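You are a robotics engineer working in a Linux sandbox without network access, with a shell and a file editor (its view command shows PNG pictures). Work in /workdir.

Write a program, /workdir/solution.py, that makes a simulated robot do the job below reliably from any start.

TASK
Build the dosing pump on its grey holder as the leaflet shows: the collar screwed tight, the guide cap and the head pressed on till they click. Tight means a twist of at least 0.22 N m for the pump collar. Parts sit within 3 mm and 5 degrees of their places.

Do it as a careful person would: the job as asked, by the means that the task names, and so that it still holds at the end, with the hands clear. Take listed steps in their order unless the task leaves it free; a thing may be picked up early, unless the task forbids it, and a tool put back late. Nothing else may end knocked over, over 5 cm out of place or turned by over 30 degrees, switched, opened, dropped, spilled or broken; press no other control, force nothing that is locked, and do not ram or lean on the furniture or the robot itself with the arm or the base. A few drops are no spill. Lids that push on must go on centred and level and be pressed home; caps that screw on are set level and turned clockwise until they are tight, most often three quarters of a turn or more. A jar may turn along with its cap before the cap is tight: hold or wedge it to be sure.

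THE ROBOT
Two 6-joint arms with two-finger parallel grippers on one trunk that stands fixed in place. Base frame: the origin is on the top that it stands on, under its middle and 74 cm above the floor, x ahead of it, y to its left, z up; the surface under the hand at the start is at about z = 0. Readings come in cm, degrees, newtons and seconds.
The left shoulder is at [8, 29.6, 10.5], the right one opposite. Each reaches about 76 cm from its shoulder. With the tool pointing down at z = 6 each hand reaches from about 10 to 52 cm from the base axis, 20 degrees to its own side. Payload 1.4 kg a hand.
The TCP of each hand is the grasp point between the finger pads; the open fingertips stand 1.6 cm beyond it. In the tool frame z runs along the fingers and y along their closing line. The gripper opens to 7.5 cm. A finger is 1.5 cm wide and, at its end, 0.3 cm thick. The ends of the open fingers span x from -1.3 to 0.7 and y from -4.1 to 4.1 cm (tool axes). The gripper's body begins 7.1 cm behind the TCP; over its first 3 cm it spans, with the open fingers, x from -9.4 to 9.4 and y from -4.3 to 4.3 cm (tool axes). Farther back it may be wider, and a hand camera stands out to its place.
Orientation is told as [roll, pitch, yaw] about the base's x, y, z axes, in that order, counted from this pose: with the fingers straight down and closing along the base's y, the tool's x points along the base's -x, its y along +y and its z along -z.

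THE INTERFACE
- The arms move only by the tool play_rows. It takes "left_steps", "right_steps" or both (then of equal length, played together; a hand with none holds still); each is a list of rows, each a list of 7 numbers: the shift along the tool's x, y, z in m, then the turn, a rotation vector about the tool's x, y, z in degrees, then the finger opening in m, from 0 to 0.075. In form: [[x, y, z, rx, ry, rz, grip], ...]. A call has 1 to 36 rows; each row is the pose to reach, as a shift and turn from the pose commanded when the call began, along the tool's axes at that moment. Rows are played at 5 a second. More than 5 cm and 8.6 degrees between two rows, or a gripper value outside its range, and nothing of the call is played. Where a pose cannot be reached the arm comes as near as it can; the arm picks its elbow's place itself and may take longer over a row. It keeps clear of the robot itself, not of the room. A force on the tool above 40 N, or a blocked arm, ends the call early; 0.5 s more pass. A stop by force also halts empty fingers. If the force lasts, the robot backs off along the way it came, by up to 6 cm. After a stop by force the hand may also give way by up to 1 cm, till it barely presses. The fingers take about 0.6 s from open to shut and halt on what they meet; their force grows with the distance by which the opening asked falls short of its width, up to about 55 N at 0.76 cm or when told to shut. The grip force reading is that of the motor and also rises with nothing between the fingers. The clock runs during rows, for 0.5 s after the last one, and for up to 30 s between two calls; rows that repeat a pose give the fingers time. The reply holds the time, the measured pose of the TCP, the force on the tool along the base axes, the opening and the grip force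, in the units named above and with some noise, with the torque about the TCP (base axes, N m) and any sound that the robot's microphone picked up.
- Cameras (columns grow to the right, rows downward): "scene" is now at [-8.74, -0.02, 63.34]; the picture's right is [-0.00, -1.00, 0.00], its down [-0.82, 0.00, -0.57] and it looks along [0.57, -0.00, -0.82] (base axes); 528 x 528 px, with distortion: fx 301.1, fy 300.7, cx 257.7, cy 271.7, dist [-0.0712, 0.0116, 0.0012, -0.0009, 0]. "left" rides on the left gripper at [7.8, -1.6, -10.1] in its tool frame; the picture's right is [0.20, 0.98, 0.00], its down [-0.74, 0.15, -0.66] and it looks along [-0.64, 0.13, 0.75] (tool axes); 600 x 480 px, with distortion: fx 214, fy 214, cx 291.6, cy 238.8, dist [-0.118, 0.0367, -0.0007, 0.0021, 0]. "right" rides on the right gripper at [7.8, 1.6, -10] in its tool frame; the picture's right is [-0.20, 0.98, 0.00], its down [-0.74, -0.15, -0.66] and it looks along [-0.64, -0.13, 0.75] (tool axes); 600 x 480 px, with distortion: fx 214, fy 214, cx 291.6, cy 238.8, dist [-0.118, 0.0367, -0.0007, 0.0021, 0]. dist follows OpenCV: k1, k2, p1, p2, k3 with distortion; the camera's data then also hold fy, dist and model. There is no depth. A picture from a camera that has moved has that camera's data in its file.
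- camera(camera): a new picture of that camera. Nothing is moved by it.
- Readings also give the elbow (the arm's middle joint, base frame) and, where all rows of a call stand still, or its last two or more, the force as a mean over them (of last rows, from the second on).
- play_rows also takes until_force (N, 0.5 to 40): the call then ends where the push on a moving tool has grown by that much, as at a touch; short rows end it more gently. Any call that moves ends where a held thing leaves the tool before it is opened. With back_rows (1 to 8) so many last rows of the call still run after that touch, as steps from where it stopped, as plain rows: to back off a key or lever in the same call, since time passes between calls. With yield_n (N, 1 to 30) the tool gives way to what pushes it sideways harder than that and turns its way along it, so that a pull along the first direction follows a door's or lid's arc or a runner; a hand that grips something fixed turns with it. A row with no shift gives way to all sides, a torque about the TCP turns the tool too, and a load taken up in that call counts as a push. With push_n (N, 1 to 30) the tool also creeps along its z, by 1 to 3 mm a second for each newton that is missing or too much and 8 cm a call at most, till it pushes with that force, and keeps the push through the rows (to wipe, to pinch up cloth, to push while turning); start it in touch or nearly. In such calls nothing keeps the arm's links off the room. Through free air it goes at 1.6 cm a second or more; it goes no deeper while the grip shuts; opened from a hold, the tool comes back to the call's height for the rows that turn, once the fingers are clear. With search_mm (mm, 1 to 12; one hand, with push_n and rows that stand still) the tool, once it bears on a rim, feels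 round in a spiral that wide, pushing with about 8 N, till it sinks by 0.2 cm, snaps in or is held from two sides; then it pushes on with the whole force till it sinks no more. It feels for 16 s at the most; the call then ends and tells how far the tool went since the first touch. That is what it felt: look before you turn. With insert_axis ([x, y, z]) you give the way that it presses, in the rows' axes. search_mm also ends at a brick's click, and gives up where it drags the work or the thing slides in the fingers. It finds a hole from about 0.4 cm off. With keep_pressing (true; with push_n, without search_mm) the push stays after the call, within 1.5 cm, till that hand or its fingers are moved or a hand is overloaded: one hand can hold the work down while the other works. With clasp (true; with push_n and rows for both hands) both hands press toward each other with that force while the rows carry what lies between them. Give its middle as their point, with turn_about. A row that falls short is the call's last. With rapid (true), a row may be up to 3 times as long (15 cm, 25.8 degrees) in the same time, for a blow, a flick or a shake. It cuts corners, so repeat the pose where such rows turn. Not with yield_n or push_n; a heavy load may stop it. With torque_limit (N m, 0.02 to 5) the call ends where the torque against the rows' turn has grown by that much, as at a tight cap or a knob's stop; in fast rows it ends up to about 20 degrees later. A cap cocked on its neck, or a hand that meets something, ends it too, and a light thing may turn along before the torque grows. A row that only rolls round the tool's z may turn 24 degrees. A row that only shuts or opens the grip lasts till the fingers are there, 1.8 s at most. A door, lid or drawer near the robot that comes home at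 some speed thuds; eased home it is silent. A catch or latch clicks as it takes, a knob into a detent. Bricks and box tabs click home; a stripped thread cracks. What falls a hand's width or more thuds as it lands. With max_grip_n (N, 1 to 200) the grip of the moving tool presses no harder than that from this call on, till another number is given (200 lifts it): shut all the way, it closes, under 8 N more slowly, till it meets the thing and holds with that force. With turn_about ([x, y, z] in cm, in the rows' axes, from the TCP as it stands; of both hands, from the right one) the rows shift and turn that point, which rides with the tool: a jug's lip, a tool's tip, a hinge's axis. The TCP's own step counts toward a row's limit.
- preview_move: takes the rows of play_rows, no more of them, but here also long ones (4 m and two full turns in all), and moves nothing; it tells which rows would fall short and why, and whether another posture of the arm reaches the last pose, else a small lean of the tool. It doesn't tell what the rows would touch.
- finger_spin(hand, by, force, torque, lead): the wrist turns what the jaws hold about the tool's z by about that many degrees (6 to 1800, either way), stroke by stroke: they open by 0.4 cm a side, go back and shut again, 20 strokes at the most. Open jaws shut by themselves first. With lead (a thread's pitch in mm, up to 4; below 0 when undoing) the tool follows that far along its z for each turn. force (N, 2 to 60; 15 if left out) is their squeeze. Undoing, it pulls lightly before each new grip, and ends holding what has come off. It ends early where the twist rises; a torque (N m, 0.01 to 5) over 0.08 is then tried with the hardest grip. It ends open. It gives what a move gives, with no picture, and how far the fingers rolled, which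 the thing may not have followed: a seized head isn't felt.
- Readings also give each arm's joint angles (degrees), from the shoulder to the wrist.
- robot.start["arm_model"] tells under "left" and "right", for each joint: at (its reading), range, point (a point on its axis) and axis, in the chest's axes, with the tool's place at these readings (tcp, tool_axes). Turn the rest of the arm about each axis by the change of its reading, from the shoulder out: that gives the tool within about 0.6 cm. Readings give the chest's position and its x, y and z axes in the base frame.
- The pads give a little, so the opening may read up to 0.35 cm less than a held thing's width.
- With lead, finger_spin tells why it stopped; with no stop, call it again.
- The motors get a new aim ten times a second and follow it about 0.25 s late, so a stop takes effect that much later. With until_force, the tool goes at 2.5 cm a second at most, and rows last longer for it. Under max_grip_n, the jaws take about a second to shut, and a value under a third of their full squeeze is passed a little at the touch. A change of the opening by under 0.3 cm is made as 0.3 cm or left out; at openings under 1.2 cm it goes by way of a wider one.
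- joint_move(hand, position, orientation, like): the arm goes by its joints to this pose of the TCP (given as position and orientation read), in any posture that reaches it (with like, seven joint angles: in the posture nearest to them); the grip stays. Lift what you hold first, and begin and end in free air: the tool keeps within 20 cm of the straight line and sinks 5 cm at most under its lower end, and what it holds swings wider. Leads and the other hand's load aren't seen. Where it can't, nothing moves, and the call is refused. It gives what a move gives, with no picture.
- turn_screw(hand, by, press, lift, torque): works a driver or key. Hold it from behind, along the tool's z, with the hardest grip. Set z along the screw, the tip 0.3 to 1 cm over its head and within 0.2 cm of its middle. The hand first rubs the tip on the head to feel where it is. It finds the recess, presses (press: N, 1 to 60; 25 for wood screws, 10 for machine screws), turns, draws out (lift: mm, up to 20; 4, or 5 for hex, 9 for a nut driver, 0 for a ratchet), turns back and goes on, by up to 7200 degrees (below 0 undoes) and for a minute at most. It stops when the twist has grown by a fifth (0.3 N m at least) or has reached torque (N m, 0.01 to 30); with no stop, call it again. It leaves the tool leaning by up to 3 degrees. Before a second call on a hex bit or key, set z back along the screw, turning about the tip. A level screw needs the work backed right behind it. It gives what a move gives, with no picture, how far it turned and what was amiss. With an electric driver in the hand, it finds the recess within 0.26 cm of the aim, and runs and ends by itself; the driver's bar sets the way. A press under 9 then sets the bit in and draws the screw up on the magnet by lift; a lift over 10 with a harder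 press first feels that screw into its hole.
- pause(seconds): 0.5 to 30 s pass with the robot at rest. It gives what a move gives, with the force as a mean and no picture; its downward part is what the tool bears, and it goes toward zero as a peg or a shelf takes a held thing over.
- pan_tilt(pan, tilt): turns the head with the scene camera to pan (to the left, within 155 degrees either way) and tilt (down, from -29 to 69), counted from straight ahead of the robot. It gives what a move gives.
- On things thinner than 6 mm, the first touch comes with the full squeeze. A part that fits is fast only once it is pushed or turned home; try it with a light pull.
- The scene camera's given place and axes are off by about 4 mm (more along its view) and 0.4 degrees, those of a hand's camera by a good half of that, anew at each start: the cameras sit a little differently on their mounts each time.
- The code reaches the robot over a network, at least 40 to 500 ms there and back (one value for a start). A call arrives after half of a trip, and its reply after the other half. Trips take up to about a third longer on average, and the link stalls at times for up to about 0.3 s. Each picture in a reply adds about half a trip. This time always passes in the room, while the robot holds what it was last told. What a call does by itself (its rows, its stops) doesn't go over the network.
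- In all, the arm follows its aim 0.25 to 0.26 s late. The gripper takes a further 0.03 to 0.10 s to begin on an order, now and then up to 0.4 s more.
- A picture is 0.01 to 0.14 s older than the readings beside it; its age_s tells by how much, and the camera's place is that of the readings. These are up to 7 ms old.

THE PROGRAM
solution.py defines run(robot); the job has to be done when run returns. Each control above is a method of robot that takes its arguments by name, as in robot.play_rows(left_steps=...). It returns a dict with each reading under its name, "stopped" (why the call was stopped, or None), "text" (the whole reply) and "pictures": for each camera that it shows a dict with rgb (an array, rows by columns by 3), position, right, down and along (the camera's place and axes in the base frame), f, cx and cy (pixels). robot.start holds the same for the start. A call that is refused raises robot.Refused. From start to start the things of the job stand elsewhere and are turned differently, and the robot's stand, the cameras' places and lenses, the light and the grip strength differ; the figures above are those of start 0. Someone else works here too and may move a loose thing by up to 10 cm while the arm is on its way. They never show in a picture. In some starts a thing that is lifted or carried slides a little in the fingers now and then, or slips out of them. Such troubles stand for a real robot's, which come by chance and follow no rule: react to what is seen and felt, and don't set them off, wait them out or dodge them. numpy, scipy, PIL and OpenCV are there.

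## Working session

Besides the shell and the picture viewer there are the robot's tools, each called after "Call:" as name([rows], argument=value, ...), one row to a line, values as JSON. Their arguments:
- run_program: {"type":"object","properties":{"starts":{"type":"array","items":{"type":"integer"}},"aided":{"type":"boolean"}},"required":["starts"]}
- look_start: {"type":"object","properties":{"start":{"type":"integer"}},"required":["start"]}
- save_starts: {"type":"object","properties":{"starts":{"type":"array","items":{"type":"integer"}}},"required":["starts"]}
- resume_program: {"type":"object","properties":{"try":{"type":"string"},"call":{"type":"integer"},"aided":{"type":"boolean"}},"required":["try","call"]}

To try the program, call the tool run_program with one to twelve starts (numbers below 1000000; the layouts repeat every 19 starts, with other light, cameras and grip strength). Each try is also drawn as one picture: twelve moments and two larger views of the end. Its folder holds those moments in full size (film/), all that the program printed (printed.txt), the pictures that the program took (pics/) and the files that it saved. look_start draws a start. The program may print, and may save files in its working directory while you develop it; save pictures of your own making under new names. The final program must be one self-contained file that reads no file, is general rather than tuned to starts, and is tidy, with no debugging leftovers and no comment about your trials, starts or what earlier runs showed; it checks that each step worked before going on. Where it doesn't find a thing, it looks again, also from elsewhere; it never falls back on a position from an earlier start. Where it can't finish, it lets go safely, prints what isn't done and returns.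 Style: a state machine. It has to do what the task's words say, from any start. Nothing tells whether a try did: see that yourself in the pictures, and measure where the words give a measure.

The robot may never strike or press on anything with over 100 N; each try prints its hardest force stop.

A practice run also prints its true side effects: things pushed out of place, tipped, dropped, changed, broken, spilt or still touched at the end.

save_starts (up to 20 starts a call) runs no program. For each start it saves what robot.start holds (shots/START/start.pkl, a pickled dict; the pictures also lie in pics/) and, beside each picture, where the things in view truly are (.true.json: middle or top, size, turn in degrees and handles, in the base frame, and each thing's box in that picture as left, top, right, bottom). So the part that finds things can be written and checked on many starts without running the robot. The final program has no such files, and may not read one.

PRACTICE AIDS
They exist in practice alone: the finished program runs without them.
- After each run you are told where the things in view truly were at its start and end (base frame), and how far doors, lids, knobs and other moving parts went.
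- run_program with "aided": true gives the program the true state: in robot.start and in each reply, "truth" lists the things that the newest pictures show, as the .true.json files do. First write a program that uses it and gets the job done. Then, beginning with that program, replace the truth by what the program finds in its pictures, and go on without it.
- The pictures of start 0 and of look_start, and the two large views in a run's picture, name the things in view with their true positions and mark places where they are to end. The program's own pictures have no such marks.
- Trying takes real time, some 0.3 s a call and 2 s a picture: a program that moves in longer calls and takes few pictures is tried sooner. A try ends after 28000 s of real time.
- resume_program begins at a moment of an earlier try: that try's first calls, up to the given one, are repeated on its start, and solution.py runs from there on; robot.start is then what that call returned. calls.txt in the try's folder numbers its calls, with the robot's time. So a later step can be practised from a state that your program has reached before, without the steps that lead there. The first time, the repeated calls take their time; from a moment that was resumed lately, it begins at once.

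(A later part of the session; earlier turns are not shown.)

Call:
run_program(starts=[69,70,71,72], aided=true)

```text
start 69: the program ran to its end; ended at 330 s after 138 calls; force stops 0; side effects: none; picture: runs/038_start69/film.png
truly, at the start (base frame, cm): gasket middle [39.2, 12.5, 1.9], turned -89.0 degrees; pump barrel middle [45.9, 5.1, 4.2], turned -89.0 degrees; valve ball middle [35.3, 18.7, 0.8], turned 119.0 degrees; ball cage middle [23.8, 16.8, 0.9], turned 52.0 degrees; pump spring middle [38.5, -27.8, 1.5], turned -11.0 degrees; piston middle [43.5, -0.9, 3.8], turned 108.0 degrees; pump collar middle [20.9, 1.7, 1.1], turned 108.0 degrees; guide cap middle [43.2, -9.2, 1.0], turned -148.0 degrees; pump head middle [31.3, -19.1, 1.5], turned -90.0 degrees; blue dish soap bottle middle [41.0, 35.0, 6.9], turned -83.0 degrees; green screw cap middle [30.5, 36.0, 1.8], turned -90.0 degrees; blue nozzle middle [27.5, 42.0, 0.9], turned -90.0 degrees; yellow nozzle middle [28.5, 48.0, 0.9], turned -90.0 degrees; leaflet middle [61.6, -3.7, 13.3], turned -89.0 degrees; green dust cover middle [27.5, 55.0, 1.3], turned -90.0 degrees; leaflet middle [61.9, 59.0, 13.3], turned -90.0 degrees
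truly, at the end (base frame, cm): gasket middle [32.9, 0.1, 8.2], turned -47.0 degrees; pump barrel middle [46.9, -1.1, 2.2], turned -36.0 degrees; valve ball middle [35.3, 18.7, 0.8], turned 119.0 degrees; ball cage middle [23.8, 16.8, 0.9], turned 52.0 degrees; pump spring middle [38.5, -27.8, 1.5], turned -11.0 degrees; piston middle [43.1, -1.5, 3.8], turned 109.0 degrees; pump collar middle [20.9, 1.7, 1.1], turned 108.0 degrees; guide cap middle [43.2, -9.2, 1.0], turned -148.0 degrees; pump head middle [31.3, -19.1, 1.5], turned -90.0 degrees; green screw cap middle [30.5, 36.0, 1.8], turned -90.0 degrees; blue nozzle middle [27.5, 42.0, 0.9], turned -90.0 degrees; blue dish soap bottle middle [41.0, 35.0, 6.9], turned -83.0 degrees; yellow nozzle middle [28.5, 48.0, 0.9], turned -90.0 degrees; green dust cover middle [27.5, 55.0, 1.3], turned -90.0 degrees
gasket: LET FALL true [41.6, 4.3, 0.2] tilt 0 z [0.0, 0.4]
gasket: it is not on the pump
barrel: LET FALL true [46.9, -1.1, 2.2] tilt 84 z [-0.7, 5.1]
barrel: the left hand cannot reach [37.  2. 26.]
barrel: it is not on the pump
barrel: it is not where it was seen
barrel: it is not on the pump
Not done: barrel, ball, cage, spring, piston, collar, cap, head
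END
find_barrel

start 70: the program ran to its end; ended at 425 s after 195 calls; force stops 0; side effects: none; picture: runs/038_start70/film.png
truly, at the start (base frame, cm): gasket middle [37.9, 12.2, 1.9], turned -93.0 degrees; pump barrel middle [46.2, 2.4, 4.2], turned 59.0 degrees; valve ball middle [32.2, 19.6, 0.8], turned 72.0 degrees; ball cage middle [32.0, 21.9, 0.9], turned -100.0 degrees; pump spring middle [23.0, -3.6, 1.5], turned 20.0 degrees; piston middle [39.6, -26.2, 3.8], turned -4.0 degrees; pump collar middle [43.6, -11.4, 1.1], turned 6.0 degrees; guide cap middle [32.1, -27.6, 1.0], turned 7.0 degrees; pump head middle [27.3, -17.3, 1.5], turned -35.0 degrees; blue dish soap bottle middle [41.0, 35.0, 6.9], turned -83.0 degrees; green screw cap middle [30.5, 36.0, 1.8], turned -90.0 degrees; blue nozzle middle [27.5, 42.0, 0.9], turned -90.0 degrees; yellow nozzle middle [28.5, 48.0, 0.9], turned -90.0 degrees; leaflet middle [61.9, -4.0, 13.3], turned -90.0 degrees; green dust cover middle [27.5, 55.0, 1.3], turned -90.0 degrees; leaflet middle [61.9, 59.0, 13.3], turned -90.0 degrees
truly, at the end (base frame, cm): gasket middle [33.0, 0.0, 8.2], turned -102.0 degrees; pump barrel middle [44.7, -5.6, 2.2], turned -143.0 degrees; valve ball middle [32.2, 19.6, 0.8], turned 72.0 degrees; ball cage middle [32.0, 21.9, 0.9], turned -100.0 degrees; pump spring middle [23.0, -3.6, 1.5], turned 20.0 degrees; piston middle [39.6, -26.2, 3.8], turned -4.0 degrees; pump collar middle [43.6, -11.4, 1.1], turned 6.0 degrees; guide cap middle [32.1, -27.6, 1.0], turned 7.0 degrees; pump head middle [27.3, -17.3, 1.5], turned -35.0 degrees; green screw cap middle [30.5, 36.0, 1.8], turned -90.0 degrees; blue nozzle middle [27.5, 42.0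, 0.9], turned -90.0 degrees; blue dish soap bottle middle [41.0, 35.0, 6.9], turned -83.0 degrees; yellow nozzle middle [28.5, 48.0, 0.9], turned -90.0 degrees
gasket: LET FALL true [43.0, 9.0, 0.7] tilt 11 z [-0.2, 1.6]
gasket: it is not on the pump
gasket: the fingers have not got it
gasket: it is not on the pump
barrel: LET FALL true [44.7, -5.6, 2.2] tilt 84 z [-1.5, 5.9]
barrel: the left hand cannot reach [36.  1. 26.]
barrel: it is not on the pump
barrel: it is not where it was seen
barrel: it is not on the pump
Not done: barrel, ball, cage, spring, piston, collar, cap, head
END
find_barrel

start 71: the program ran to its end; ended at 499 s after 239 calls; force stops 0; side effects: dp barrel on the floor; picture: runs/038_start71/film.png
truly, at the start (base frame, cm): gasket middle [38.5, 12.3, 1.9], turned -92.0 degrees; pump barrel middle [26.8, 5.5, 4.2], turned -115.0 degrees; valve ball middle [23.1, 17.5, 0.8], turned 39.0 degrees; ball cage middle [35.0, 29.9, 0.9], turned 49.0 degrees; pump spring middle [46.8, 3.8, 1.5], turned 10.0 degrees; piston middle [41.4, -12.2, 3.8], turned 167.0 degrees; pump collar middle [35.8, -20.6, 1.1], turned -178.0 degrees; guide cap middle [29.8, -28.5, 1.0], turned 85.0 degrees; pump head middle [18.7, 2.6, 1.5], turned 90.0 degrees; green screw cap middle [30.5, 36.0, 1.8], turned -90.0 degrees; blue dish soap bottle middle [41.0, 35.0, 6.9], turned -83.0 degrees; blue nozzle middle [27.5, 42.0, 0.9], turned -90.0 degrees; yellow nozzle middle [28.5, 48.0, 0.9], turned -90.0 degrees; green dust cover middle [27.5, 55.0, 1.3], turned -90.0 degrees; leaflet middle [61.7, -4.8, 13.3], turned -90.0 degrees; leaflet middle [61.9, 59.0, 13.3], turned -90.0 degrees
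truly, at the end (base frame, cm): gasket middle [33.1, -0.1, 8.2], turned -165.0 degrees; pump barrel middle [34.0, -72.8, -71.8], turned 162.0 degrees; valve ball middle [24.1, 17.8, 0.8], turned 63.0 degrees; ball cage middle [35.0, 29.9, 0.9], turned 49.0 degrees; pump spring middle [46.8, 3.8, 1.5], turned 10.0 degrees; piston middle [41.4, -12.2, 3.8], turned 167.0 degrees; pump collar middle [35.8, -20.6, 1.1], turned -178.0 degrees; guide cap middle [29.8, -28.5, 1.0], turned 85.0 degrees; pump head middle [16.9, 2.1, 1.5], turned 162.0 degrees; green screw cap middle [30.5, 36.0, 1.8], turned -90.0 degrees; blue nozzle middle [27.5, 42.0, 0.9], turned -90.0 degrees; blue dish soap bottle middle [41.0, 35.0, 6.9], turned -83.0 degrees; yellow nozzle middle [28.5, 48.0, 0.9], turned -90.0 degrees
gasket: LET FALL true [38.3, 4.4, 0.9] tilt 162 z [0.0, 1.9]
gasket: it is not on the pump
gasket: it is not quite where it was seen
barrel: LET FALL true [23.6, 14.8, 2.2] tilt 84 z [-1.4, 5.8]
barrel: it is not on the pump
barrel: it is not where it was seen
barrel: it is not on the pump
barrel: the other hand has not got it
Not done: barrel, ball, cage, spring, piston, collar, cap, head
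END
recover_barrel

start 72: the program ran to its end; ended at 695 s after 368 calls; force stops 0; side effects: none; picture: runs/038_start72/film.png
truly, at the start (base frame, cm): gasket middle [38.7, 12.5, 1.9], turned -90.0 degrees; pump barrel middle [53.0, 22.6, 4.2], turned 79.0 degrees; valve ball middle [43.9, 8.5, 0.8], turned 46.0 degrees; ball cage middle [48.2, 16.5, 0.9], turned 178.0 degrees; pump spring middle [43.0, -3.4, 1.5], turned 57.0 degrees; piston middle [40.3, -20.9, 3.8], turned 167.0 degrees; pump collar middle [22.1, 10.0, 1.1], turned 170.0 degrees; guide cap middle [17.4, -16.1, 1.0], turned -116.0 degrees; pump head middle [33.9, -9.8, 1.5], turned 82.0 degrees; blue dish soap bottle middle [41.0, 35.0, 6.9], turned -83.0 degrees; green screw cap middle [30.5, 36.0, 1.8], turned -90.0 degrees; blue nozzle middle [27.5, 42.0, 0.9], turned -90.0 degrees; leaflet middle [60.4, -8.4, 13.3], turned -92.0 degrees; yellow nozzle middle [28.5, 48.0, 0.9], turned -90.0 degrees; green dust cover middle [27.5, 55.0, 1.3], turned -90.0 degrees; leaflet middle [61.9, 59.0, 13.3], turned -90.0 degrees
truly, at the end (base frame, cm): gasket middle [33.1, 0.0, 8.2], turned -126.0 degrees; pump barrel middle [33.1, -0.1, 6.0], turned 67.0 degrees; pump spring middle [33.2, 0.0, 6.4], turned 72.0 degrees; piston middle [34.3, -18.5, 1.2], turned 63.0 degrees; pump collar middle [22.1, 10.0, 1.1], turned 170.0 degrees; guide cap middle [17.4, -16.1, 1.0], turned -116.0 degrees; pump head middle [33.9, -9.8, 1.5], turned 82.0 degrees; green screw cap middle [30.5, 36.0, 1.8], turned -90.0 degrees; blue nozzle middle [27.5, 42.0, 0.9], turned -90.0 degrees; blue dish soap bottle middle [41.0, 35.0, 6.9], turned -83.0 degrees; yellow nozzle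 middle [28.5, 48.0, 0.9], turned -90.0 degrees
gasket: it has slipped out
gasket: LET FALL true [43.5, 7.9, 0.7] tilt 11 z [-0.2, 1.5]
gasket: it is not on the pump
barrel: LET FALL true [58.6, 19.6, 2.2] tilt 84 z [-1.3, 5.7]
barrel: the left hand cannot reach [52. 23. 25.]
barrel: it is not on the pump
barrel: the other hand has not got it
piston: LET FALL true [34.3, -18.5, 1.2] tilt 97 z [-1.1, 3.4]
piston: the right hand cannot reach [ 39. -11.  27.]
piston: it does not sit right
piston: it is not where it was seen
piston: it is not on the pump
Not done: piston, collar, cap, head
END
find_piston
```

```bash
cd /workdir; ls; ls runs | tail -20; wc -l src/*.py; cat solution.py
```

```text
dev
pics
runs
shots
solution.py
src
start0
view
034_start56
034_start57
034_start61
034_start79
035_start44
035_start51
035_start55
035_start58
035_start62
035_start63
035_start64
035_start65
036_start66
036_start67
036_start68
037_start66
038_start69
038_start70
038_start71
038_start72
   228 src/a_geom.py
    53 src/b_parts.py
   335 src/c_sight.py
   306 src/d_find.py
   296 src/e_arms.py
   193 src/f_bench.py
   155 src/g_plan.py
   729 src/h_job.py
  2295 total
import sys
sys.path.insert(0,'/workdir/dev')
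from scatter import *
def run(robot):
    verbose(); butter(robot,['gasket','barrel','piston','collar','cap','head'],seed=int(abs(robot.start['left_position'][0])*100))
```

```bash
cd /workdir; cat src/h_job.py
```

```text
# ---------------------------------------------------------------- the job

class Job:
    """The state machine. Each state is a method that returns the next one."""

    def __init__(self, robot):
        self.link = Link(robot)
        self.arms = [Arm(self.link, hand) for hand in ("left", "right")]
        self.bench = Bench()
        self.todo = list(STEPS)
        self.grasp = self.held = self.in_hand = None
        self.refuted, self.setbacks, self.calibrated = [], 0, False
        self.failed, self.free_twists, self.cocked, self.brought = [], [], False, False
        self.dropped = False

    @property
    def step(self):
        return self.todo[0]

    @property
    def arm(self):
        return self.grasp.arm

    @property
    def watcher(self):
        return next(arm for arm in self.arms if arm is not self.arm)

    @property
    def gripping(self):
        return self.arm.holds(self.step.width)

    @property
    def spout_yaw(self):
        return self.bench.holder.pose.yaw + SPOUT_YAW

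    def on_axis(self, height):
        return np.r_[self.bench.holder.pose.p[:2], height]

    # -- moves that several states use

    def travel(self, arm, goal):
        points = hand_points(max(arm.opening, arm.grip))
        if self.held and arm is self.arm:
            points = np.vstack([points, self.in_hand.to_world(surface_points(self.held.solids))])
        other = next(a for a in self.arms if a is not arm)
        if np.linalg.norm(goal.p - arm.pose.p) > 8:
            arm.drift = np.zeros(6)
        reply = arm.move(route(arm, goal, points, self.bench.obstacles() + [OtherArm(other, other.q)]))
        if reply["stopped"]:
            raise Setback(f"the {arm.hand} arm was stopped: {reply['stopped']}")

    def park(self, arm, outwards=15.0):
        goal = parked(arm, outwards)
        if np.linalg.norm(arm.pose.p - goal.p) > 3:
            self.travel(arm, goal)

    def park_both(self):
        for arm in sorted(self.arms, key=lambda arm: -np.linalg.norm(arm.pose.p - arm.chain.points[0])):
            self.park(arm)

    def make_way(self, goal):
        """Park the idle arm where it leaves the working one room at a pose."""
        idle, q = self.watcher, self.arm.joints_for(goal)
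        points = np.vstack([goal.to_world(OPEN_HAND), link_points(self.arm, q)])
        self.park(idle, max((15.0, 45.0, 75.0), key=lambda outwards: min(
            9.0, clearance(points, [OtherArm(idle, idle.joints_for(parked(idle, outwards)))]))))

    def facing_holder(self, arm, back, height, lean, aside=0.0):
        spot = self.on_axis(height) + about_z(arm.heading_to(self.bench.holder.pose.p)) @ [-back, aside, 0]
        return Pose(spot, leaning(arm.heading_to(spot), lean))

    def watch(self):
        """Bring the idle hand's camera as near to the pump as the working hand leaves room for."""
        watcher, worker = self.watcher, OtherArm(self.arm, self.arm.q)
        for lean, back in itertools.product((18, 24, 30), range(15, 21)):
            goal = self.facing_holder(watcher, back, max(self.step.over + 7, 17), lean)
            if clearance(goal.to_world(OPEN_HAND), [worker]) > 1.8 + 0.3 * self.setbacks and watcher.reaches(goal, 0):
                break
        watcher.grip = Arm.WIDEST
        if np.linalg.norm(watcher.pose.p - goal.p) > 1.5:
            self.travel(watcher, goal)

    def release(self):
        """Open the hand and lift it clear of the part."""
        self.held = None
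        self.arm.set_grip(self.step.width + 1.3 if self.bench.on_pump(self.arm.pose.p) else self.grasp.opening)
        self.arm.rise(height_of(self.step.part) - self.step.tip + 2.5)

    def clear_hand(self):
        """Release, if the hand is shut or down among the parts."""
        spot = self.arm.pose.p
        if self.arm.grip == 0 or spot[2] < self.step.tip + 3 + self.step.rest * self.bench.on_pump(spot):
            self.release()

    def sight_holder(self, arm, span):
        view = arm.look()
        bodies = self.bench.fixed + [view.fingers]
        shift = Outline(view, bodies).best_shift(view, span)
        shifts = {(view, body): shift for body in self.bench.fixed}
        support = fit([view], bodies, [Prior(view, view.pose, 1.5, 3.0)], (8, 6, 4, 3, 2, 2), shifts)
        return view, support[view, self.bench.holder][0]

    def measure_held(self, settled=True):
        """Where the held part is, from both hands' pictures. A settled one keeps its place unless it has slid."""
        if not self.gripping:
            raise Setback("it has slipped out")
        views = [self.arm.look(), self.watcher.look()]
        fingers = [view.fingers for view in views]
        priors = [Prior(view, view.pose, 0.3, 0.5) for view in views]
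        fit(views, self.bench.fixed + fingers, priors, (5, 3, 2))
        camera, poses, tries = self.arm.mount.inverse(), [view.pose for view in views], []
        bodies = self.bench.fixed + [self.held] + fingers
        guesses = [(0.15, (2, 2), 0, 0.06) if settled else (0.4, (3, 2, 2), 0, 0.06),
                   (1.0, (6, 4, 3, 2, 2), 0, 0.0), (2.5, (4, 3, 2, 2), 18, -0.05)]
        for slack, spans, reach, bonus in [(0.01, (2,), 0, 0)] if self.held.name == "ball" else guesses:
            if reach and max(tries)[0] > 0.68:
                break
            for view, pose in zip(views, poses):
                view.pose = pose
            self.held.pose = views[0].pose * camera * self.in_hand
            shifts = {(view, self.held): Outline(view, bodies).of(bodies.index(self.held)).best_shift(view, reach)
                      for view in views if reach}
            grip = Prior(self.held, camera * self.in_hand, slack * np.array([0.25, 0.1, 0.4]),
                         slack * np.array([1.0, 4.0, 4.0]), camera.R, views[0], self.in_hand.to_local(PINCH))
            support = fit(views, bodies, priors + [grip], spans, shifts)
            shares = [(share * count + 2.5) / (count + 8) for share, count in (support[view, self.held] for view in views)]
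            tries.append((np.mean(shares) + bonus, shares, slack, self.held.pose, [view.pose for view in views]))
        _, shares, _, self.held.pose, poses = max(tries)
        for arm, view, pose in zip((self.arm, self.watcher), views, poses):
            view.pose = pose
            arm.trust(view)
        self.in_hand = self.arm.pose.inverse() * self.held.pose
        return shares

    def over_pump(self, arm, in_hand, foot):
        """The tool's pose that stands a held part upright over the pump with its foot at a point."""
        part = stood(in_hand, foot, arm.heading_to(self.on_axis(0)))
        if self.step.part == "head":
            part = Pose(foot, about_z(self.spout_yaw))
        return part * in_hand.inverse()

    def tool_for(self, foot):
        return self.over_pump(self.arm, self.in_hand, foot)

    def fits_on(self, arm, in_hand, margin):
        """Whether an arm can put a part on the pump as it holds it."""
        poses = (self.over_pump(arm, in_hand, self.on_axis(z)) for z in (self.step.over + 2.5, self.step.seat))
        return all(arm.joints_for(pose, margin=margin) is not None for pose in poses)

    def direct_grasp(self, body):
        """The best grasp with which a part goes straight onto the pump, or a fallen one to the other hand."""
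        options = grasps(self.arms, self.step, body, self.bench.obstacles(body), self.failed)
        return next((grasp for grasp in options if self.step.tilt
                     or self.fits_on(grasp.arm, carried(body, grasp.pose(self.step, body.pose)), 6.0)), None)

    def landing_for(self, arm, in_hand):
        """The pose in which to put a held part down so that a direct grasp takes it; None if there is none."""
        name, plans = self.step.part, []
        spots, free = self.bench.places(9.0, [body for body in self.bench.loose.values() if body.name != name])
        spots = spots[free & (spots[..., 2] == 0)]
        spot = spots[np.linalg.norm(spots - arm.chain.points[0] * [1, 0.65, 0] - [24, 0, 0], axis=1).argmin()]
        for swing in range(-90, 91, 30):
            landed = Body(name, stood(in_hand, spot, arm.heading_to(spot) + swing))
            second = arm.reaches(landed.pose * in_hand.inverse(), LOOK_HEIGHT) and self.direct_grasp(landed)
            if second:
                plans.append((abs(second.heading - second.arm.heading_to(spot)) + 0.7 * abs(swing), landed.pose))
        return min(plans, key=lambda plan: plan[0])[1] if plans else None

    def relay_grasp(self, body):
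        """A grasp with which a part can be put down where a direct grasp takes it."""
        options = grasps(self.arms, self.step, body, self.bench.obstacles(body), self.failed)
        for grasp in itertools.islice(options, 0, 40, 8):
            if self.landing_for(grasp.arm, carried(body, grasp.pose(self.step, body.pose))):
                return grasp
        raise self.refute(body.name, body.pose, "no grasp reaches it")

    def refute(self, name, pose, reason):
        """Forget a sighting, and keep the next searches off its place."""
        self.refuted.append((name, pose.p))
        del self.bench.loose[name]
        return Setback(reason)

    def foreground(self, view):
        """What a view shows besides the robot and the things that are fixed."""
        clouds, boards = [MAST_CLOUD], []
        for arm in self.arms:
            clouds += view.fingers.clouds if view.camera == arm.hand else arm_clouds(arm)
        for body in self.bench.fixed:
            for solid, cloud in zip(body.solids, body.clouds):
                (boards if solid.paint == "wood" else clouds).append(cloud)
        return Foreground(view, clouds, boards, self.bench.leaflet.clouds if self.bench.leaflet else [])

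    def scan(self, grounds):
        """Place the loose parts by the scene's view, which comes first, and by all views where that leaves doubt."""
        bench, seen = self.bench, []

        def search(name):
            spots, free = bench.places(radius_of(name), seen)
            for part, spot in self.refuted:
                free &= (part != name) | (np.linalg.norm((spots - spot)[..., :2], axis=-1) > 1.5)
            if self.dropped and name == self.step.part and len(grounds) > 1:
                return max((locate(grounds, name, spots, free, tilt) for tilt in (0, FALLEN[name].tilt)),
                           key=lambda sighting: sighting.score)
            sighting = Sighting(0.0, None) if name == "barrel" else locate(grounds[:1], name, spots, free)
            return locate(grounds, name, spots, free) if sighting.score < SURE and len(grounds) > 1 else sighting

        bench.strangers = []
        for names in (COLOURED, PLAIN):
            sightings = {step.part: search(step.part) for step in self.todo if step.part in names}
            while sightings:
                best = max(sightings, key=lambda name: sightings[name].score)
                score, body = sightings.pop(best)
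                if score < (SURE if len(grounds) == 1 else FAINT if best == "barrel" else LIKELY):
                    continue
                bench.loose[body.name] = body
                seen.append(body)
                for ground in grounds:
                    ground.close(body)
                for name, (_, rival) in sightings.items():
                    if rival and np.linalg.norm(rival.pose.p - body.pose.p) < 7:
                        sightings[name] = search(name)
            if names is COLOURED:
                strangers = [ground.close_strangers() for ground in grounds][0]
                bench.strangers = [Post(centre, top, radius) for centre, radius, top in strangers]

    # -- the machine

    def run(self):
        state = self.start
        while state:
            state = self.advance(state)

    def advance(self, state):
        if self.setbacks > PATIENCE:
            return self.give_up()
        try:
            return state()
        except TROUBLE as setback:
            self.note(setback)
            return self.recover if self.todo else self.give_up

    def note(self, setback):
        print(f"{self.step.part if self.todo else 'end'}: {setback}")
        self.setbacks += 1

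    # -- states

    def start(self):
        for arm in self.arms:
            arm.anchor()
            self.park(arm, outwards=0.0)
            self.park(arm)
        return self.survey

    def survey(self):
        if self.setbacks:
            pan, tilt = GLANCES[self.setbacks % len(GLANCES)]
            self.link.call("pan_tilt", pan=pan, tilt=tilt)
        bench, view = self.bench, self.link.view("scene")
        bench.holder = bench.tray = None
        bench.leaflet = find_leaflet(view)
        ground, bodies = self.foreground(view), []
        for name in ("holder", "tray"):
            score, body = locate([ground], name, SPOTS, True)
            if score < 0.6:
                raise Setback(f"the {name} is not to be seen")
            ground.close(body)
            bodies.append(body)
        fit([view], bodies, [Prior(body, body.pose, (1, 1, 0.01), (0.01, 0.01, 3)) for body in bodies], (4, 3, 2, 2))
        bench.holder, bench.tray = bodies
        self.scan([self.foreground(view)])
        return self.calibrate

    def calibrate(self):
        grounds = [self.foreground(self.link.view("scene"))]
        for arm in self.arms:
            arm.find_mount()
            views = []
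            for place in ((14, 20, 22), (5, 18, 16, 8), (3, 13, 10), (5, 18, 22, -8)):
                self.travel(arm, self.facing_holder(arm, *place))
                view, share = self.sight_holder(arm, 12 if views else 44)
                if share > 0.45:
                    views.append(view)
                    grounds.append(self.foreground(view))
                    arm.calibrate(views, self.on_axis(3.0))
            self.park(arm)
            if len(views) < 3:
                raise Setback(f"the {arm.hand} camera does not find the holder")
        self.scan(grounds)
        self.calibrated = True
        return self.find

    def find(self):
        self.park_both()
        self.scan([self.foreground(self.link.view("scene"))])
        return self.approach if self.step.part in self.bench.loose and not self.dropped else self.look_around

    def look_around(self):
        grounds = [self.foreground(self.link.view("scene"))]
        for arm in self.arms:
            shoulder = arm.chain.points[0] * [1, 1, 0]
            for inwards, reach, lean in LOOKOUTS:
                heading = (8 * (self.setbacks % 3) - inwards) * np.sign(shoulder[1])
                self.travel(arm, Pose(shoulder + about_z(heading) @ [reach, 0, 19], leaning(heading, lean)))
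                view, share = self.sight_holder(arm, 12)
                if share < 0.45:
                    view.pose = arm.pose * arm.mount
                grounds.append(self.foreground(view))
            self.park(arm)
        self.scan(grounds)
        if self.step.part not in self.bench.loose:
            self.refuted.clear()
            self.dropped = self.step.part in FALLEN
< truncated lines 316-402 >
...    taker.set_grip(grasp.opening)
        self.park(taker)
        self.travel(giver, tool)
        body, views, behind = Body(step.part, giver.pose * self.in_hand), [], [giver.look().fingers]
        belief = Prior(body, body.pose, 1.0, (4, 4, 4 if step.part == "head" else 0.1), body.pose.R)
        self.travel(taker, body.pose * grasp.pose(step, Pose(UP * LOOK_HEIGHT)))
        for gap in (2.0, 0.7, 0.0):
            if self.sight_part(taker, belief, views, 24, behind) < 0.3:
                raise Setback("the other hand does not find it")
            taker.slide(body.pose * grasp.pose(step, Pose(UP * gap)), 0.8)
        in_hand = carried(body, taker.pose)
        in_hand.p[1] -= in_hand.to_world(UP * step.tip)[1]
        taker.set_grip(0, step.squeeze)
        if not taker.holds(step.width):
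            raise Setback("the other hand has not got it")
        giver.set_grip(self.grasp.opening)
        self.todo[0], self.grasp, self.in_hand, self.dropped = step, grasp, in_hand, False
        giver.slide(giver.pose * Pose(-5 * UP))
        self.park(giver)
        return self.carry

    def put_down(self):
        landing = self.held.pose if self.step.tilt else self.landing_for(self.arm, self.in_hand)
        if landing is None:
            raise Setback("there is no room to put it down")
        goal = landing * self.in_hand.inverse()
        self.make_way(goal)
        self.travel(self.arm, goal.shifted(UP * LOOK_HEIGHT))
        self.arm.slide(goal.shifted(-0.15 * UP), 0.5)
        self.held.pose, self.bench.loose[self.held.name] = landing, self.held
        self.release()
        return self.find

    def carry(self):
        if not self.gripping:
            raise Setback("it has slipped out")
        if self.step.tilt:
            return self.hand_over
        if not self.fits_on(self.arm, self.in_hand, 2.5):
            return self.put_down
        self.brought = True
        self.travel(self.arm, self.tool_for(self.on_axis(self.step.over + 2.5)))
        self.watch()
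        return self.align

    def align(self):
        arm, step = self.arm, self.step
        self.link.clicked = False
        self.measure_held(settled=False)
        mouth = self.sight_stem()[0] if step.part in PRESSED else self.on_axis(0)
        for height in sorted({step.over + 1.3, min(step.over, step.entry + 2) + 1.3, step.entry + 0.45})[::-1]:
            arm.slide(self.tool_for(np.r_[mouth[:2], height]), 0.5)
            self.measure_held()
        for _ in range(4):
            if self.held.pose.tilt > 3.5:
                arm.slide(self.tool_for(np.r_[mouth[:2], step.entry + 0.45]), 0.5)
            elif np.linalg.norm((self.held.pose.p - mouth)[:2]) > 0.06:
                arm.trim(self.in_hand.p, mouth)
            else:
                break
            self.measure_held()
        if np.linalg.norm((self.held.pose.p - mouth)[:2]) > 0.3:
            raise Setback("it does not come over the middle")
        return self.insert

    def sight_stem(self):
        """Where the top of the piston's stem is, which has some play, and the share of its outline found."""
        piston = next(body for body in self.bench.built if body.name == "piston")
        piston.pose = Pose(self.on_axis(7.85))
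        views = [arm.look() for arm in self.arms]
        bodies = self.bench.fixed + ([self.held] if self.held else []) + [view.fingers for view in views]
        shifts = {}
        for view in views:
            outline = Outline(view, bodies, 1.5).of(bodies.index(piston))
            outline.keep(outline.points[:, 2] > 15)
            if len(outline.uv) > 4:
                shifts[view, piston] = outline.best_shift(view, 10)
        support = fit(views, bodies, [Prior(piston, piston.pose, (0.03, 0.03, 0.25), (3, 3, 1), pivot=UP)], (2, 2), shifts)
        return piston.pose.to_world(UP * STEM), max(support[view, piston][0] for view in views)

    def insert(self):
        arm, step = self.arm, self.step
        arm.nudge(self.in_hand.p, self.on_axis(max(step.entry - 0.5, step.seat)), [2], [1])
        self.measure_held()
        for height in sorted({max(step.entry - 2.0, step.seat), step.seat})[::-1]:
            for slack in (0.15, 0.45):
                if self.held.pose.p[2] > height + slack:
                    arm.slide(self.tool_for(self.on_axis(height)), 0.4)
                    self.measure_held()
            if self.held.pose.p[2] > height + 0.65 and not (step.part in PRESSED and height == step.seat):
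                raise Setback("it does not go down")
        return self.press if step.part in PRESSED else self.let_go

    def press(self):
        arm = self.arm
        arm.set_grip(0, 200)
        for force in range(4, 37, 3):
            if not self.link.clicked:
                goal = self.tool_for(self.on_axis((arm.pose * self.in_hand).p[2]))
                arm.follow(arm.line(goal, 1.0)[-1:], hold=3, load=-UP * force)
        if not self.link.clicked:
            raise Setback("it does not click")
        for _ in range(3):
            arm.slide(self.tool_for(self.on_axis(self.step.rest)), 0.5)
            self.measure_held()
            if self.askew(self.held) < 2.0:
                break
        return self.let_go

    def let_go(self):
        if self.step.part == "gasket":
            # The rubber may cling to a fingertip. A pinch lower down frees it and lines it up with the holder's wall.
            self.held = None
            self.arm.set_grip(self.step.width + 1.3)
            self.arm.slide(self.grasp._replace(heading=bearing(-self.arm.pose.R[:, 0])).pose(self.step, Pose(self.on_axis(RIM - 0.6))), 0.5)
            self.arm.set_grip(0, 8)
        self.release()
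        return self.check

    def sight_barrel(self):
        """Look down into the barrel and tell what lies uppermost in it."""
        axis, arms = self.on_axis(0), (self.arm, self.watcher)
        for arm in arms:
            arm.drift = np.zeros(6)
        for arm, lean, swing in itertools.product(arms, (10, 13, 16, 20), (0, 30, -30, 60, -60)):
            heading = arm.heading_to(axis) + swing
            eye = axis + about_z(heading) @ [-0.9 - 0.11 * lean, 0, 17.5]
            goal = Pose(eye, leaning(heading, lean)) * Pose(-arm.mount.p)
            if arm.reaches(goal, 0) and clearance(goal.to_world(OPEN_HAND), self.bench.obstacles()) > 1.5:
                self.park(arms[arm is self.arm])
                self.travel(arm, goal)
                return uppermost(self.sight_holder(arm, 10)[0], axis)
        raise Setback("no camera gets over the barrel")

    def peek(self):
        seen = self.sight_barrel()
        if seen == "blocked":
            self.note("it is caught on the barrel's rim")
            return self.centre
        if seen != self.step.part:
            self.note("it is not in the barrel")
            return self.find
        return self.done

    def centre(self):
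        """Bring the fingers together at the pump's top, from two sides.

        That lines the gasket up with the holder, and lets what is caught on the barrel's rim fall in.
        """
        arm, step = self.arm, self.step
        tips, gap = (RIM - 0.6, 0.0) if step.part == "gasket" else (MOUTH + 0.35, step.width + 0.15)
        top = Pose(self.on_axis(tips - step.tip))
        self.park(self.watcher)
        for swing in (-45, 45):
            goal = Grasp(arm, arm.heading_to(top.p) + swing, SCREW_LEAN, Arm.WIDEST).pose(step, top)
            arm.grip = Arm.WIDEST
            self.travel(arm, goal.shifted(4 * UP))
            arm.trust(self.sight_holder(arm, 6)[0])
            arm.slide(goal, 0.8)
            arm.settle(goal)
            arm.trim(np.zeros(3), goal.p)
            arm.set_grip(gap, 5)
            arm.set_grip(Arm.WIDEST)
            arm.rise(4.0)
        return self.check

    def sight_on_pump(self, heights):
        """The part as it fits both hands' pictures best, starting from some heights, and the share of its outline found."""
        views = [self.arm.look(), self.watcher.look()]
        name, tries = self.step.part, []
        others = [body for body in self.bench.fixed if body.name != name] + [view.fingers for view in views]
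        fit(views, others, [Prior(view, view.pose, 0.3, 0.5) for view in views], (5, 3, 2))
        views[1].hide(views[0].fingers)
        for height in heights:
            body = Body(name, Pose(self.on_axis(height), about_z(self.spout_yaw)))
            play = Prior(body, body.pose, *PLAY.get(name, (0.3, (4, 4, 0.1))))
            outlines = [Outline(view, [body] + others, 2.0).of(0) for view in views]
            shifts = {(view, body): outline.best_shift(view, 6) for view, outline in zip(views, outlines)}
            support = fit(views, others + [body], [play], (4, 3, 2, 2), shifts)
            found, count = np.transpose([support[view, body] for view in views])
            tries.append(Sighting(found @ count / max(count.sum(), 8), body))
            if tries[-1].score > 0.65:
                break
        return max(tries, key=lambda sighting: sighting.score)

    def askew(self, body):
        return abs(wrap(body.pose.yaw - self.spout_yaw)) if body.name == "head" else 0.0

    def sits(self, body, height):
        miss = body.pose.p - self.on_axis(height)
        near = np.linalg.norm(miss[:2]) < 0.28 and abs(miss[2]) < (0.55 if body.name == "piston" else 0.35)
        return near and max(body.pose.tilt, self.askew(body)) < 4.5

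    def check(self):
        """Find the part on the pump: in its place, or stuck on the way there."""
        step = self.step
        if not step.rest:
            return self.peek
        if not self.bench.on_pump(self.arm.pose.p):
            goal = self.facing_holder(self.arm, 1, max(step.rest + height_of(step.part), step.over) + 3.5, 24)
            self.make_way(goal)
            self.travel(self.arm, goal)
        self.watch()
        share, body = self.sight_on_pump(np.arange(step.rest, step.over + 0.5, 0.8))
        if share < 0.55:
            self.note("it is not on the pump")
            return self.find
        if not self.sits(body, step.rest) or step.part in PRESSED and not self.link.clicked:
            self.note("it does not sit right")
            if step.part == "gasket":
                return self.centre
            self.bench.loose[step.part] = body
            return self.approach
        self.bench.loose.pop(step.part, None)
        self.bench.built.append(body)
        return self.screw if step.part == "collar" else self.done

    def done(self):
        self.todo.pop(0)
        self.setbacks, self.failed, self.grasp, self.brought, self.dropped = 0, [], None, False, False
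        return self.find if self.todo else self.finish

    def collar_pose(self, swing, sunk=0.0):
        heading = self.arm.heading_to(self.on_axis(0)) + swing
        foot = Pose(self.on_axis(self.bench.built[-1].pose.p[2] - sunk))
        return self.grasp._replace(heading=heading, lean=SCREW_LEAN).pose(self.step, foot)

    @property
    def swing(self):
        return wrap(bearing(-self.arm.pose.R[:, 0]) - self.arm.heading_to(self.on_axis(0)))

    def stroke(self, end, pace, lead=0.0, **options):
        """Turn the hand about the pump's axis, sinking by lead for each turn."""
        arm, start, path = self.arm, self.swing, [self.arm.q]
        for swing in np.linspace(start, end, int(abs(end - start) / pace) + 2)[1:]:
            path.append(arm.joints_for(self.collar_pose(swing, lead * (start - swing) / 360), path[-1], margin=0))
            if path[-1] is None:
                raise Setback("the wrist does not get round the collar")
        return arm.follow(path[1:], **options)

    @property
    def twist(self):
        return self.link.reading[f"{self.arm.hand}_ft_torque"][2]

    def take_collar(self, swing):
        """Open the hand, turn it back and grip the collar anew, lightly enough to spare the thread."""
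        arm, collar = self.arm, self.bench.built[-1]
        arm.set_grip(7.2)
        arm.slide(self.collar_pose(self.swing))
        self.stroke(swing, 7.0)
        view = arm.look()
        priors = [Prior(view, view.pose, 0.3, 0.5), Prior(collar, collar.pose, (0.1, 0.1, 0.5), (2, 2, 1))]
        fit([view], self.bench.fixed + [view.fingers], priors, (5, 3, 2, 2))
        arm.trust(view)
        arm.slide(self.collar_pose(swing), 0.5)
        arm.set_grip(0, 14)

    def screw(self):
        self.park(self.watcher)
        if len(self.free_twists) > 9:
            raise Setback("it does not get tight")
        if self.cocked:
            self.take_collar(-STROKE)
            self.stroke(STROKE, 5.5, THREAD_PITCH)
            self.cocked = False
        self.take_collar(STROKE)
        if self.stroke(-STROKE, 5.5, THREAD_PITCH, torque_limit=0.3)["stopped"]:
            return self.tighten
        self.free_twists.append(self.twist)
        return self.screw

    def tighten(self):
        """Turn on in small steps till the twist, less the wrist's own friction, is well past what is asked."""
        wanted = TIGHT + 0.13 + np.median(self.free_twists or [0.1])
        self.take_collar(30.0)
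        aim = self.swing
        for squeeze in (14, 19, 24):
            self.arm.set_grip(0, squeeze)
            for _ in range(8):
                aim -= 1.3
                self.stroke(aim, 5.0, hold=3)
                if self.twist > wanted:
                    self.arm.move([self.arm.q])
                    self.release()
                    return self.check_collar
        self.free_twists.append(min(self.twist, 0.15))
        return self.screw

    def check_collar(self):
        self.watch()
        share, body = self.sight_on_pump((TIGHT_HEIGHT, self.step.rest))
        self.cocked = share < 0.55 or not self.sits(body, TIGHT_HEIGHT)
        if self.cocked:
            raise Setback("it is tight but not down")
        self.bench.built[-1] = body
        return self.done

    def finish(self):
        self.park_both()

    def recover(self):
        if not self.calibrated:
            return self.start
        if self.bench.built and self.bench.built[-1].name == self.step.part == "collar":
            return self.screw
        if self.held and self.gripping:
            self.arm.rise(min(3.0, max(self.step.over + 2.5 - (self.arm.pose * self.in_hand).p[2], 0)))
            return self.carry
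        if self.grasp:
            self.dropped |= bool(self.held) and self.step.part in FALLEN
            self.failed.append(self.grasp)
            self.clear_hand()
        return self.check if self.brought else self.find

    def give_up(self):
        print("Not done:", ", ".join(step.part for step in self.todo) or "parking the arms")
        with contextlib.suppress(*TROUBLE):
            if self.held and self.gripping:
                self.put_down()
        with contextlib.suppress(*TROUBLE):
            if self.grasp:
                self.clear_hand()
        with contextlib.suppress(*TROUBLE):
            self.finish()


def run(robot):
    Job(robot).run()
```

```bash
cd /workdir; sed -n 312,405p src/h_job.py
```

```text
        self.scan(grounds)
        if self.step.part not in self.bench.loose:
            self.refuted.clear()
            self.dropped = self.step.part in FALLEN
            raise Setback("it is nowhere to be seen")
        return self.inspect if self.dropped else self.approach

    def inspect(self):
        """See from nearby which way up a dropped part has come to rest."""
        body = self.bench.loose[self.step.part]
        middle = body.pose.to_world(UP * height_of(body.name) / 2)
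        arm = min(self.arms, key=lambda arm: abs(np.linalg.norm(middle - arm.chain.points[0]) - 30))
        self.travel(arm, arm.pose_at(raised(arm, Pose(middle, leaning(arm.heading_to(middle), 20)), 11.5)))
        view = arm.look()
        view.hide(view.fingers)
        share, seen = best_stance(view, body, (0, FALLEN[body.name].tilt))
        if share < 0.45:
            raise self.refute(body.name, Pose(middle), "it is not where it was seen")
        self.bench.loose[body.name] = seen
        return self.approach

    def approach(self):
        body = self.bench.loose[self.step.part]
        self.todo[0] = (FALLEN if body.pose.tilt > 60 else UPRIGHT)[body.name]
        self.grasp = self.direct_grasp(body) or self.relay_grasp(body)
        goal = self.grasp.pose(self.step, body.pose).shifted(UP * LOOK_HEIGHT)
        self.make_way(goal)
        self.arm.grip = self.grasp.opening
        self.travel(self.arm, goal)
        return self.pick

    def sight_part(self, arm, belief, views, span, behind=()):
        """Fit a part and its neighbours to one more picture on the way to it. Returns the share of its outline found."""
        body, view = belief.item, arm.look()
        view.hide(view.fingers)
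        view.guess = view.pose
        views.append(view)
        near = [other for other in self.bench.loose.values()
                if other is not body and np.linalg.norm(other.pose.p - body.pose.p) < 6]
        priors = [belief, Prior(views[0], views[0].guess, (0.3, 0.3, 0.2), 0.4)] + [standing(other) for other in near]
        for a, b in zip(views, views[1:]):
            move = (arm.pose_at(a.joints) * arm.mount).inverse() * arm.pose_at(b.joints) * arm.mount
            priors.append(Prior(b, move, 0.05, 0.15, parent=a))
        group, shifts = [body, *near, *behind], None
        if len(views) == 1:
            shift = Outline(view, group).best_shift(view, span)
            shifts = {(view, each): shift for each in group}
        spans = (7, 5, 3, 2, 2) if body.name == "barrel" or self.step.tilt else (4, 3, 2, 2)
        support = fit(views, self.bench.fixed + group, priors, spans, shifts)
        arm.trust(view)
        if body.name == "head" and len(views) == 1:
            aim_spout(body, views)
        if body.solids[0].paint == "steel":
            outline = Outline(view, [body])
            return np.sum(outline.roughening(view, outline.uv[:, None]) > 0.25) / max(len(outline.uv), 8) - 0.4
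        return support[view, body][0]

    def pick(self):
        arm, step, body = self.arm, self.step, self.bench.loose[self.step.part]
        belief = standing(body, askew=self.dropped or self.failed and body.name == "gasket")
        stand, views, stuck = body.pose, [], self.bench.on_pump(body.pose.p)
        for height in (2.0, 0.7, 0.0):
            share = self.sight_part(arm, belief, views, 6 if stuck else 24)
            moved = np.linalg.norm(stand.step_to(body.pose) * [1, 1, 1, 5, 5, 5]) > 1.8
            if share < (0.5 if moved else 0.3):
                raise self.refute(body.name, stand, "it is not where it was seen")
            if moved:
                self.note("it is not quite where it was seen")
                return self.approach
            if step is UPRIGHT["barrel"] and not height:
                arm.set_grip(step.width + 0.8)  # narrower than the flange just below
            goal = self.grasp.pose(step, body.pose).shifted(UP * height)
            arm.slide(goal, 0.8)
        arm.settle(goal, 0.4 if step.aside else 0.2)
        self.sight_part(arm, belief, views, 4)
        self.in_hand = carried(body, arm.pose)
        self.in_hand.p[1] += self.grasp.aside - self.in_hand.to_world(UP * (step.waist or step.tip))[1]
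        arm.set_grip(0, step.squeeze)
        if not self.gripping:
            raise Setback("the fingers have not got it")
        self.held, self.brought = self.bench.loose.pop(body.name), stuck
        if stuck and body.name in PRESSED and body.pose.p[2] < step.rest + 1:
            return self.press
        arm.rise(step.over + 2 - body.pose.p[2] if stuck else LOOK_HEIGHT)
        return self.carry

    def hand_over(self):
        """Hold a fallen part out to the other hand, which takes it the right way up."""
        giver, taker, step = self.arm, self.watcher, UPRIGHT[self.step.part]
        tool, grasp = meeting(giver, self.in_hand, taker, step)
        taker.set_grip(grasp.opening)
        self.park(taker)
        self.travel(giver, tool)
        body, views, behind = Body(step.part, giver.pose * self.in_hand), [], [giver.look().fingers]
```

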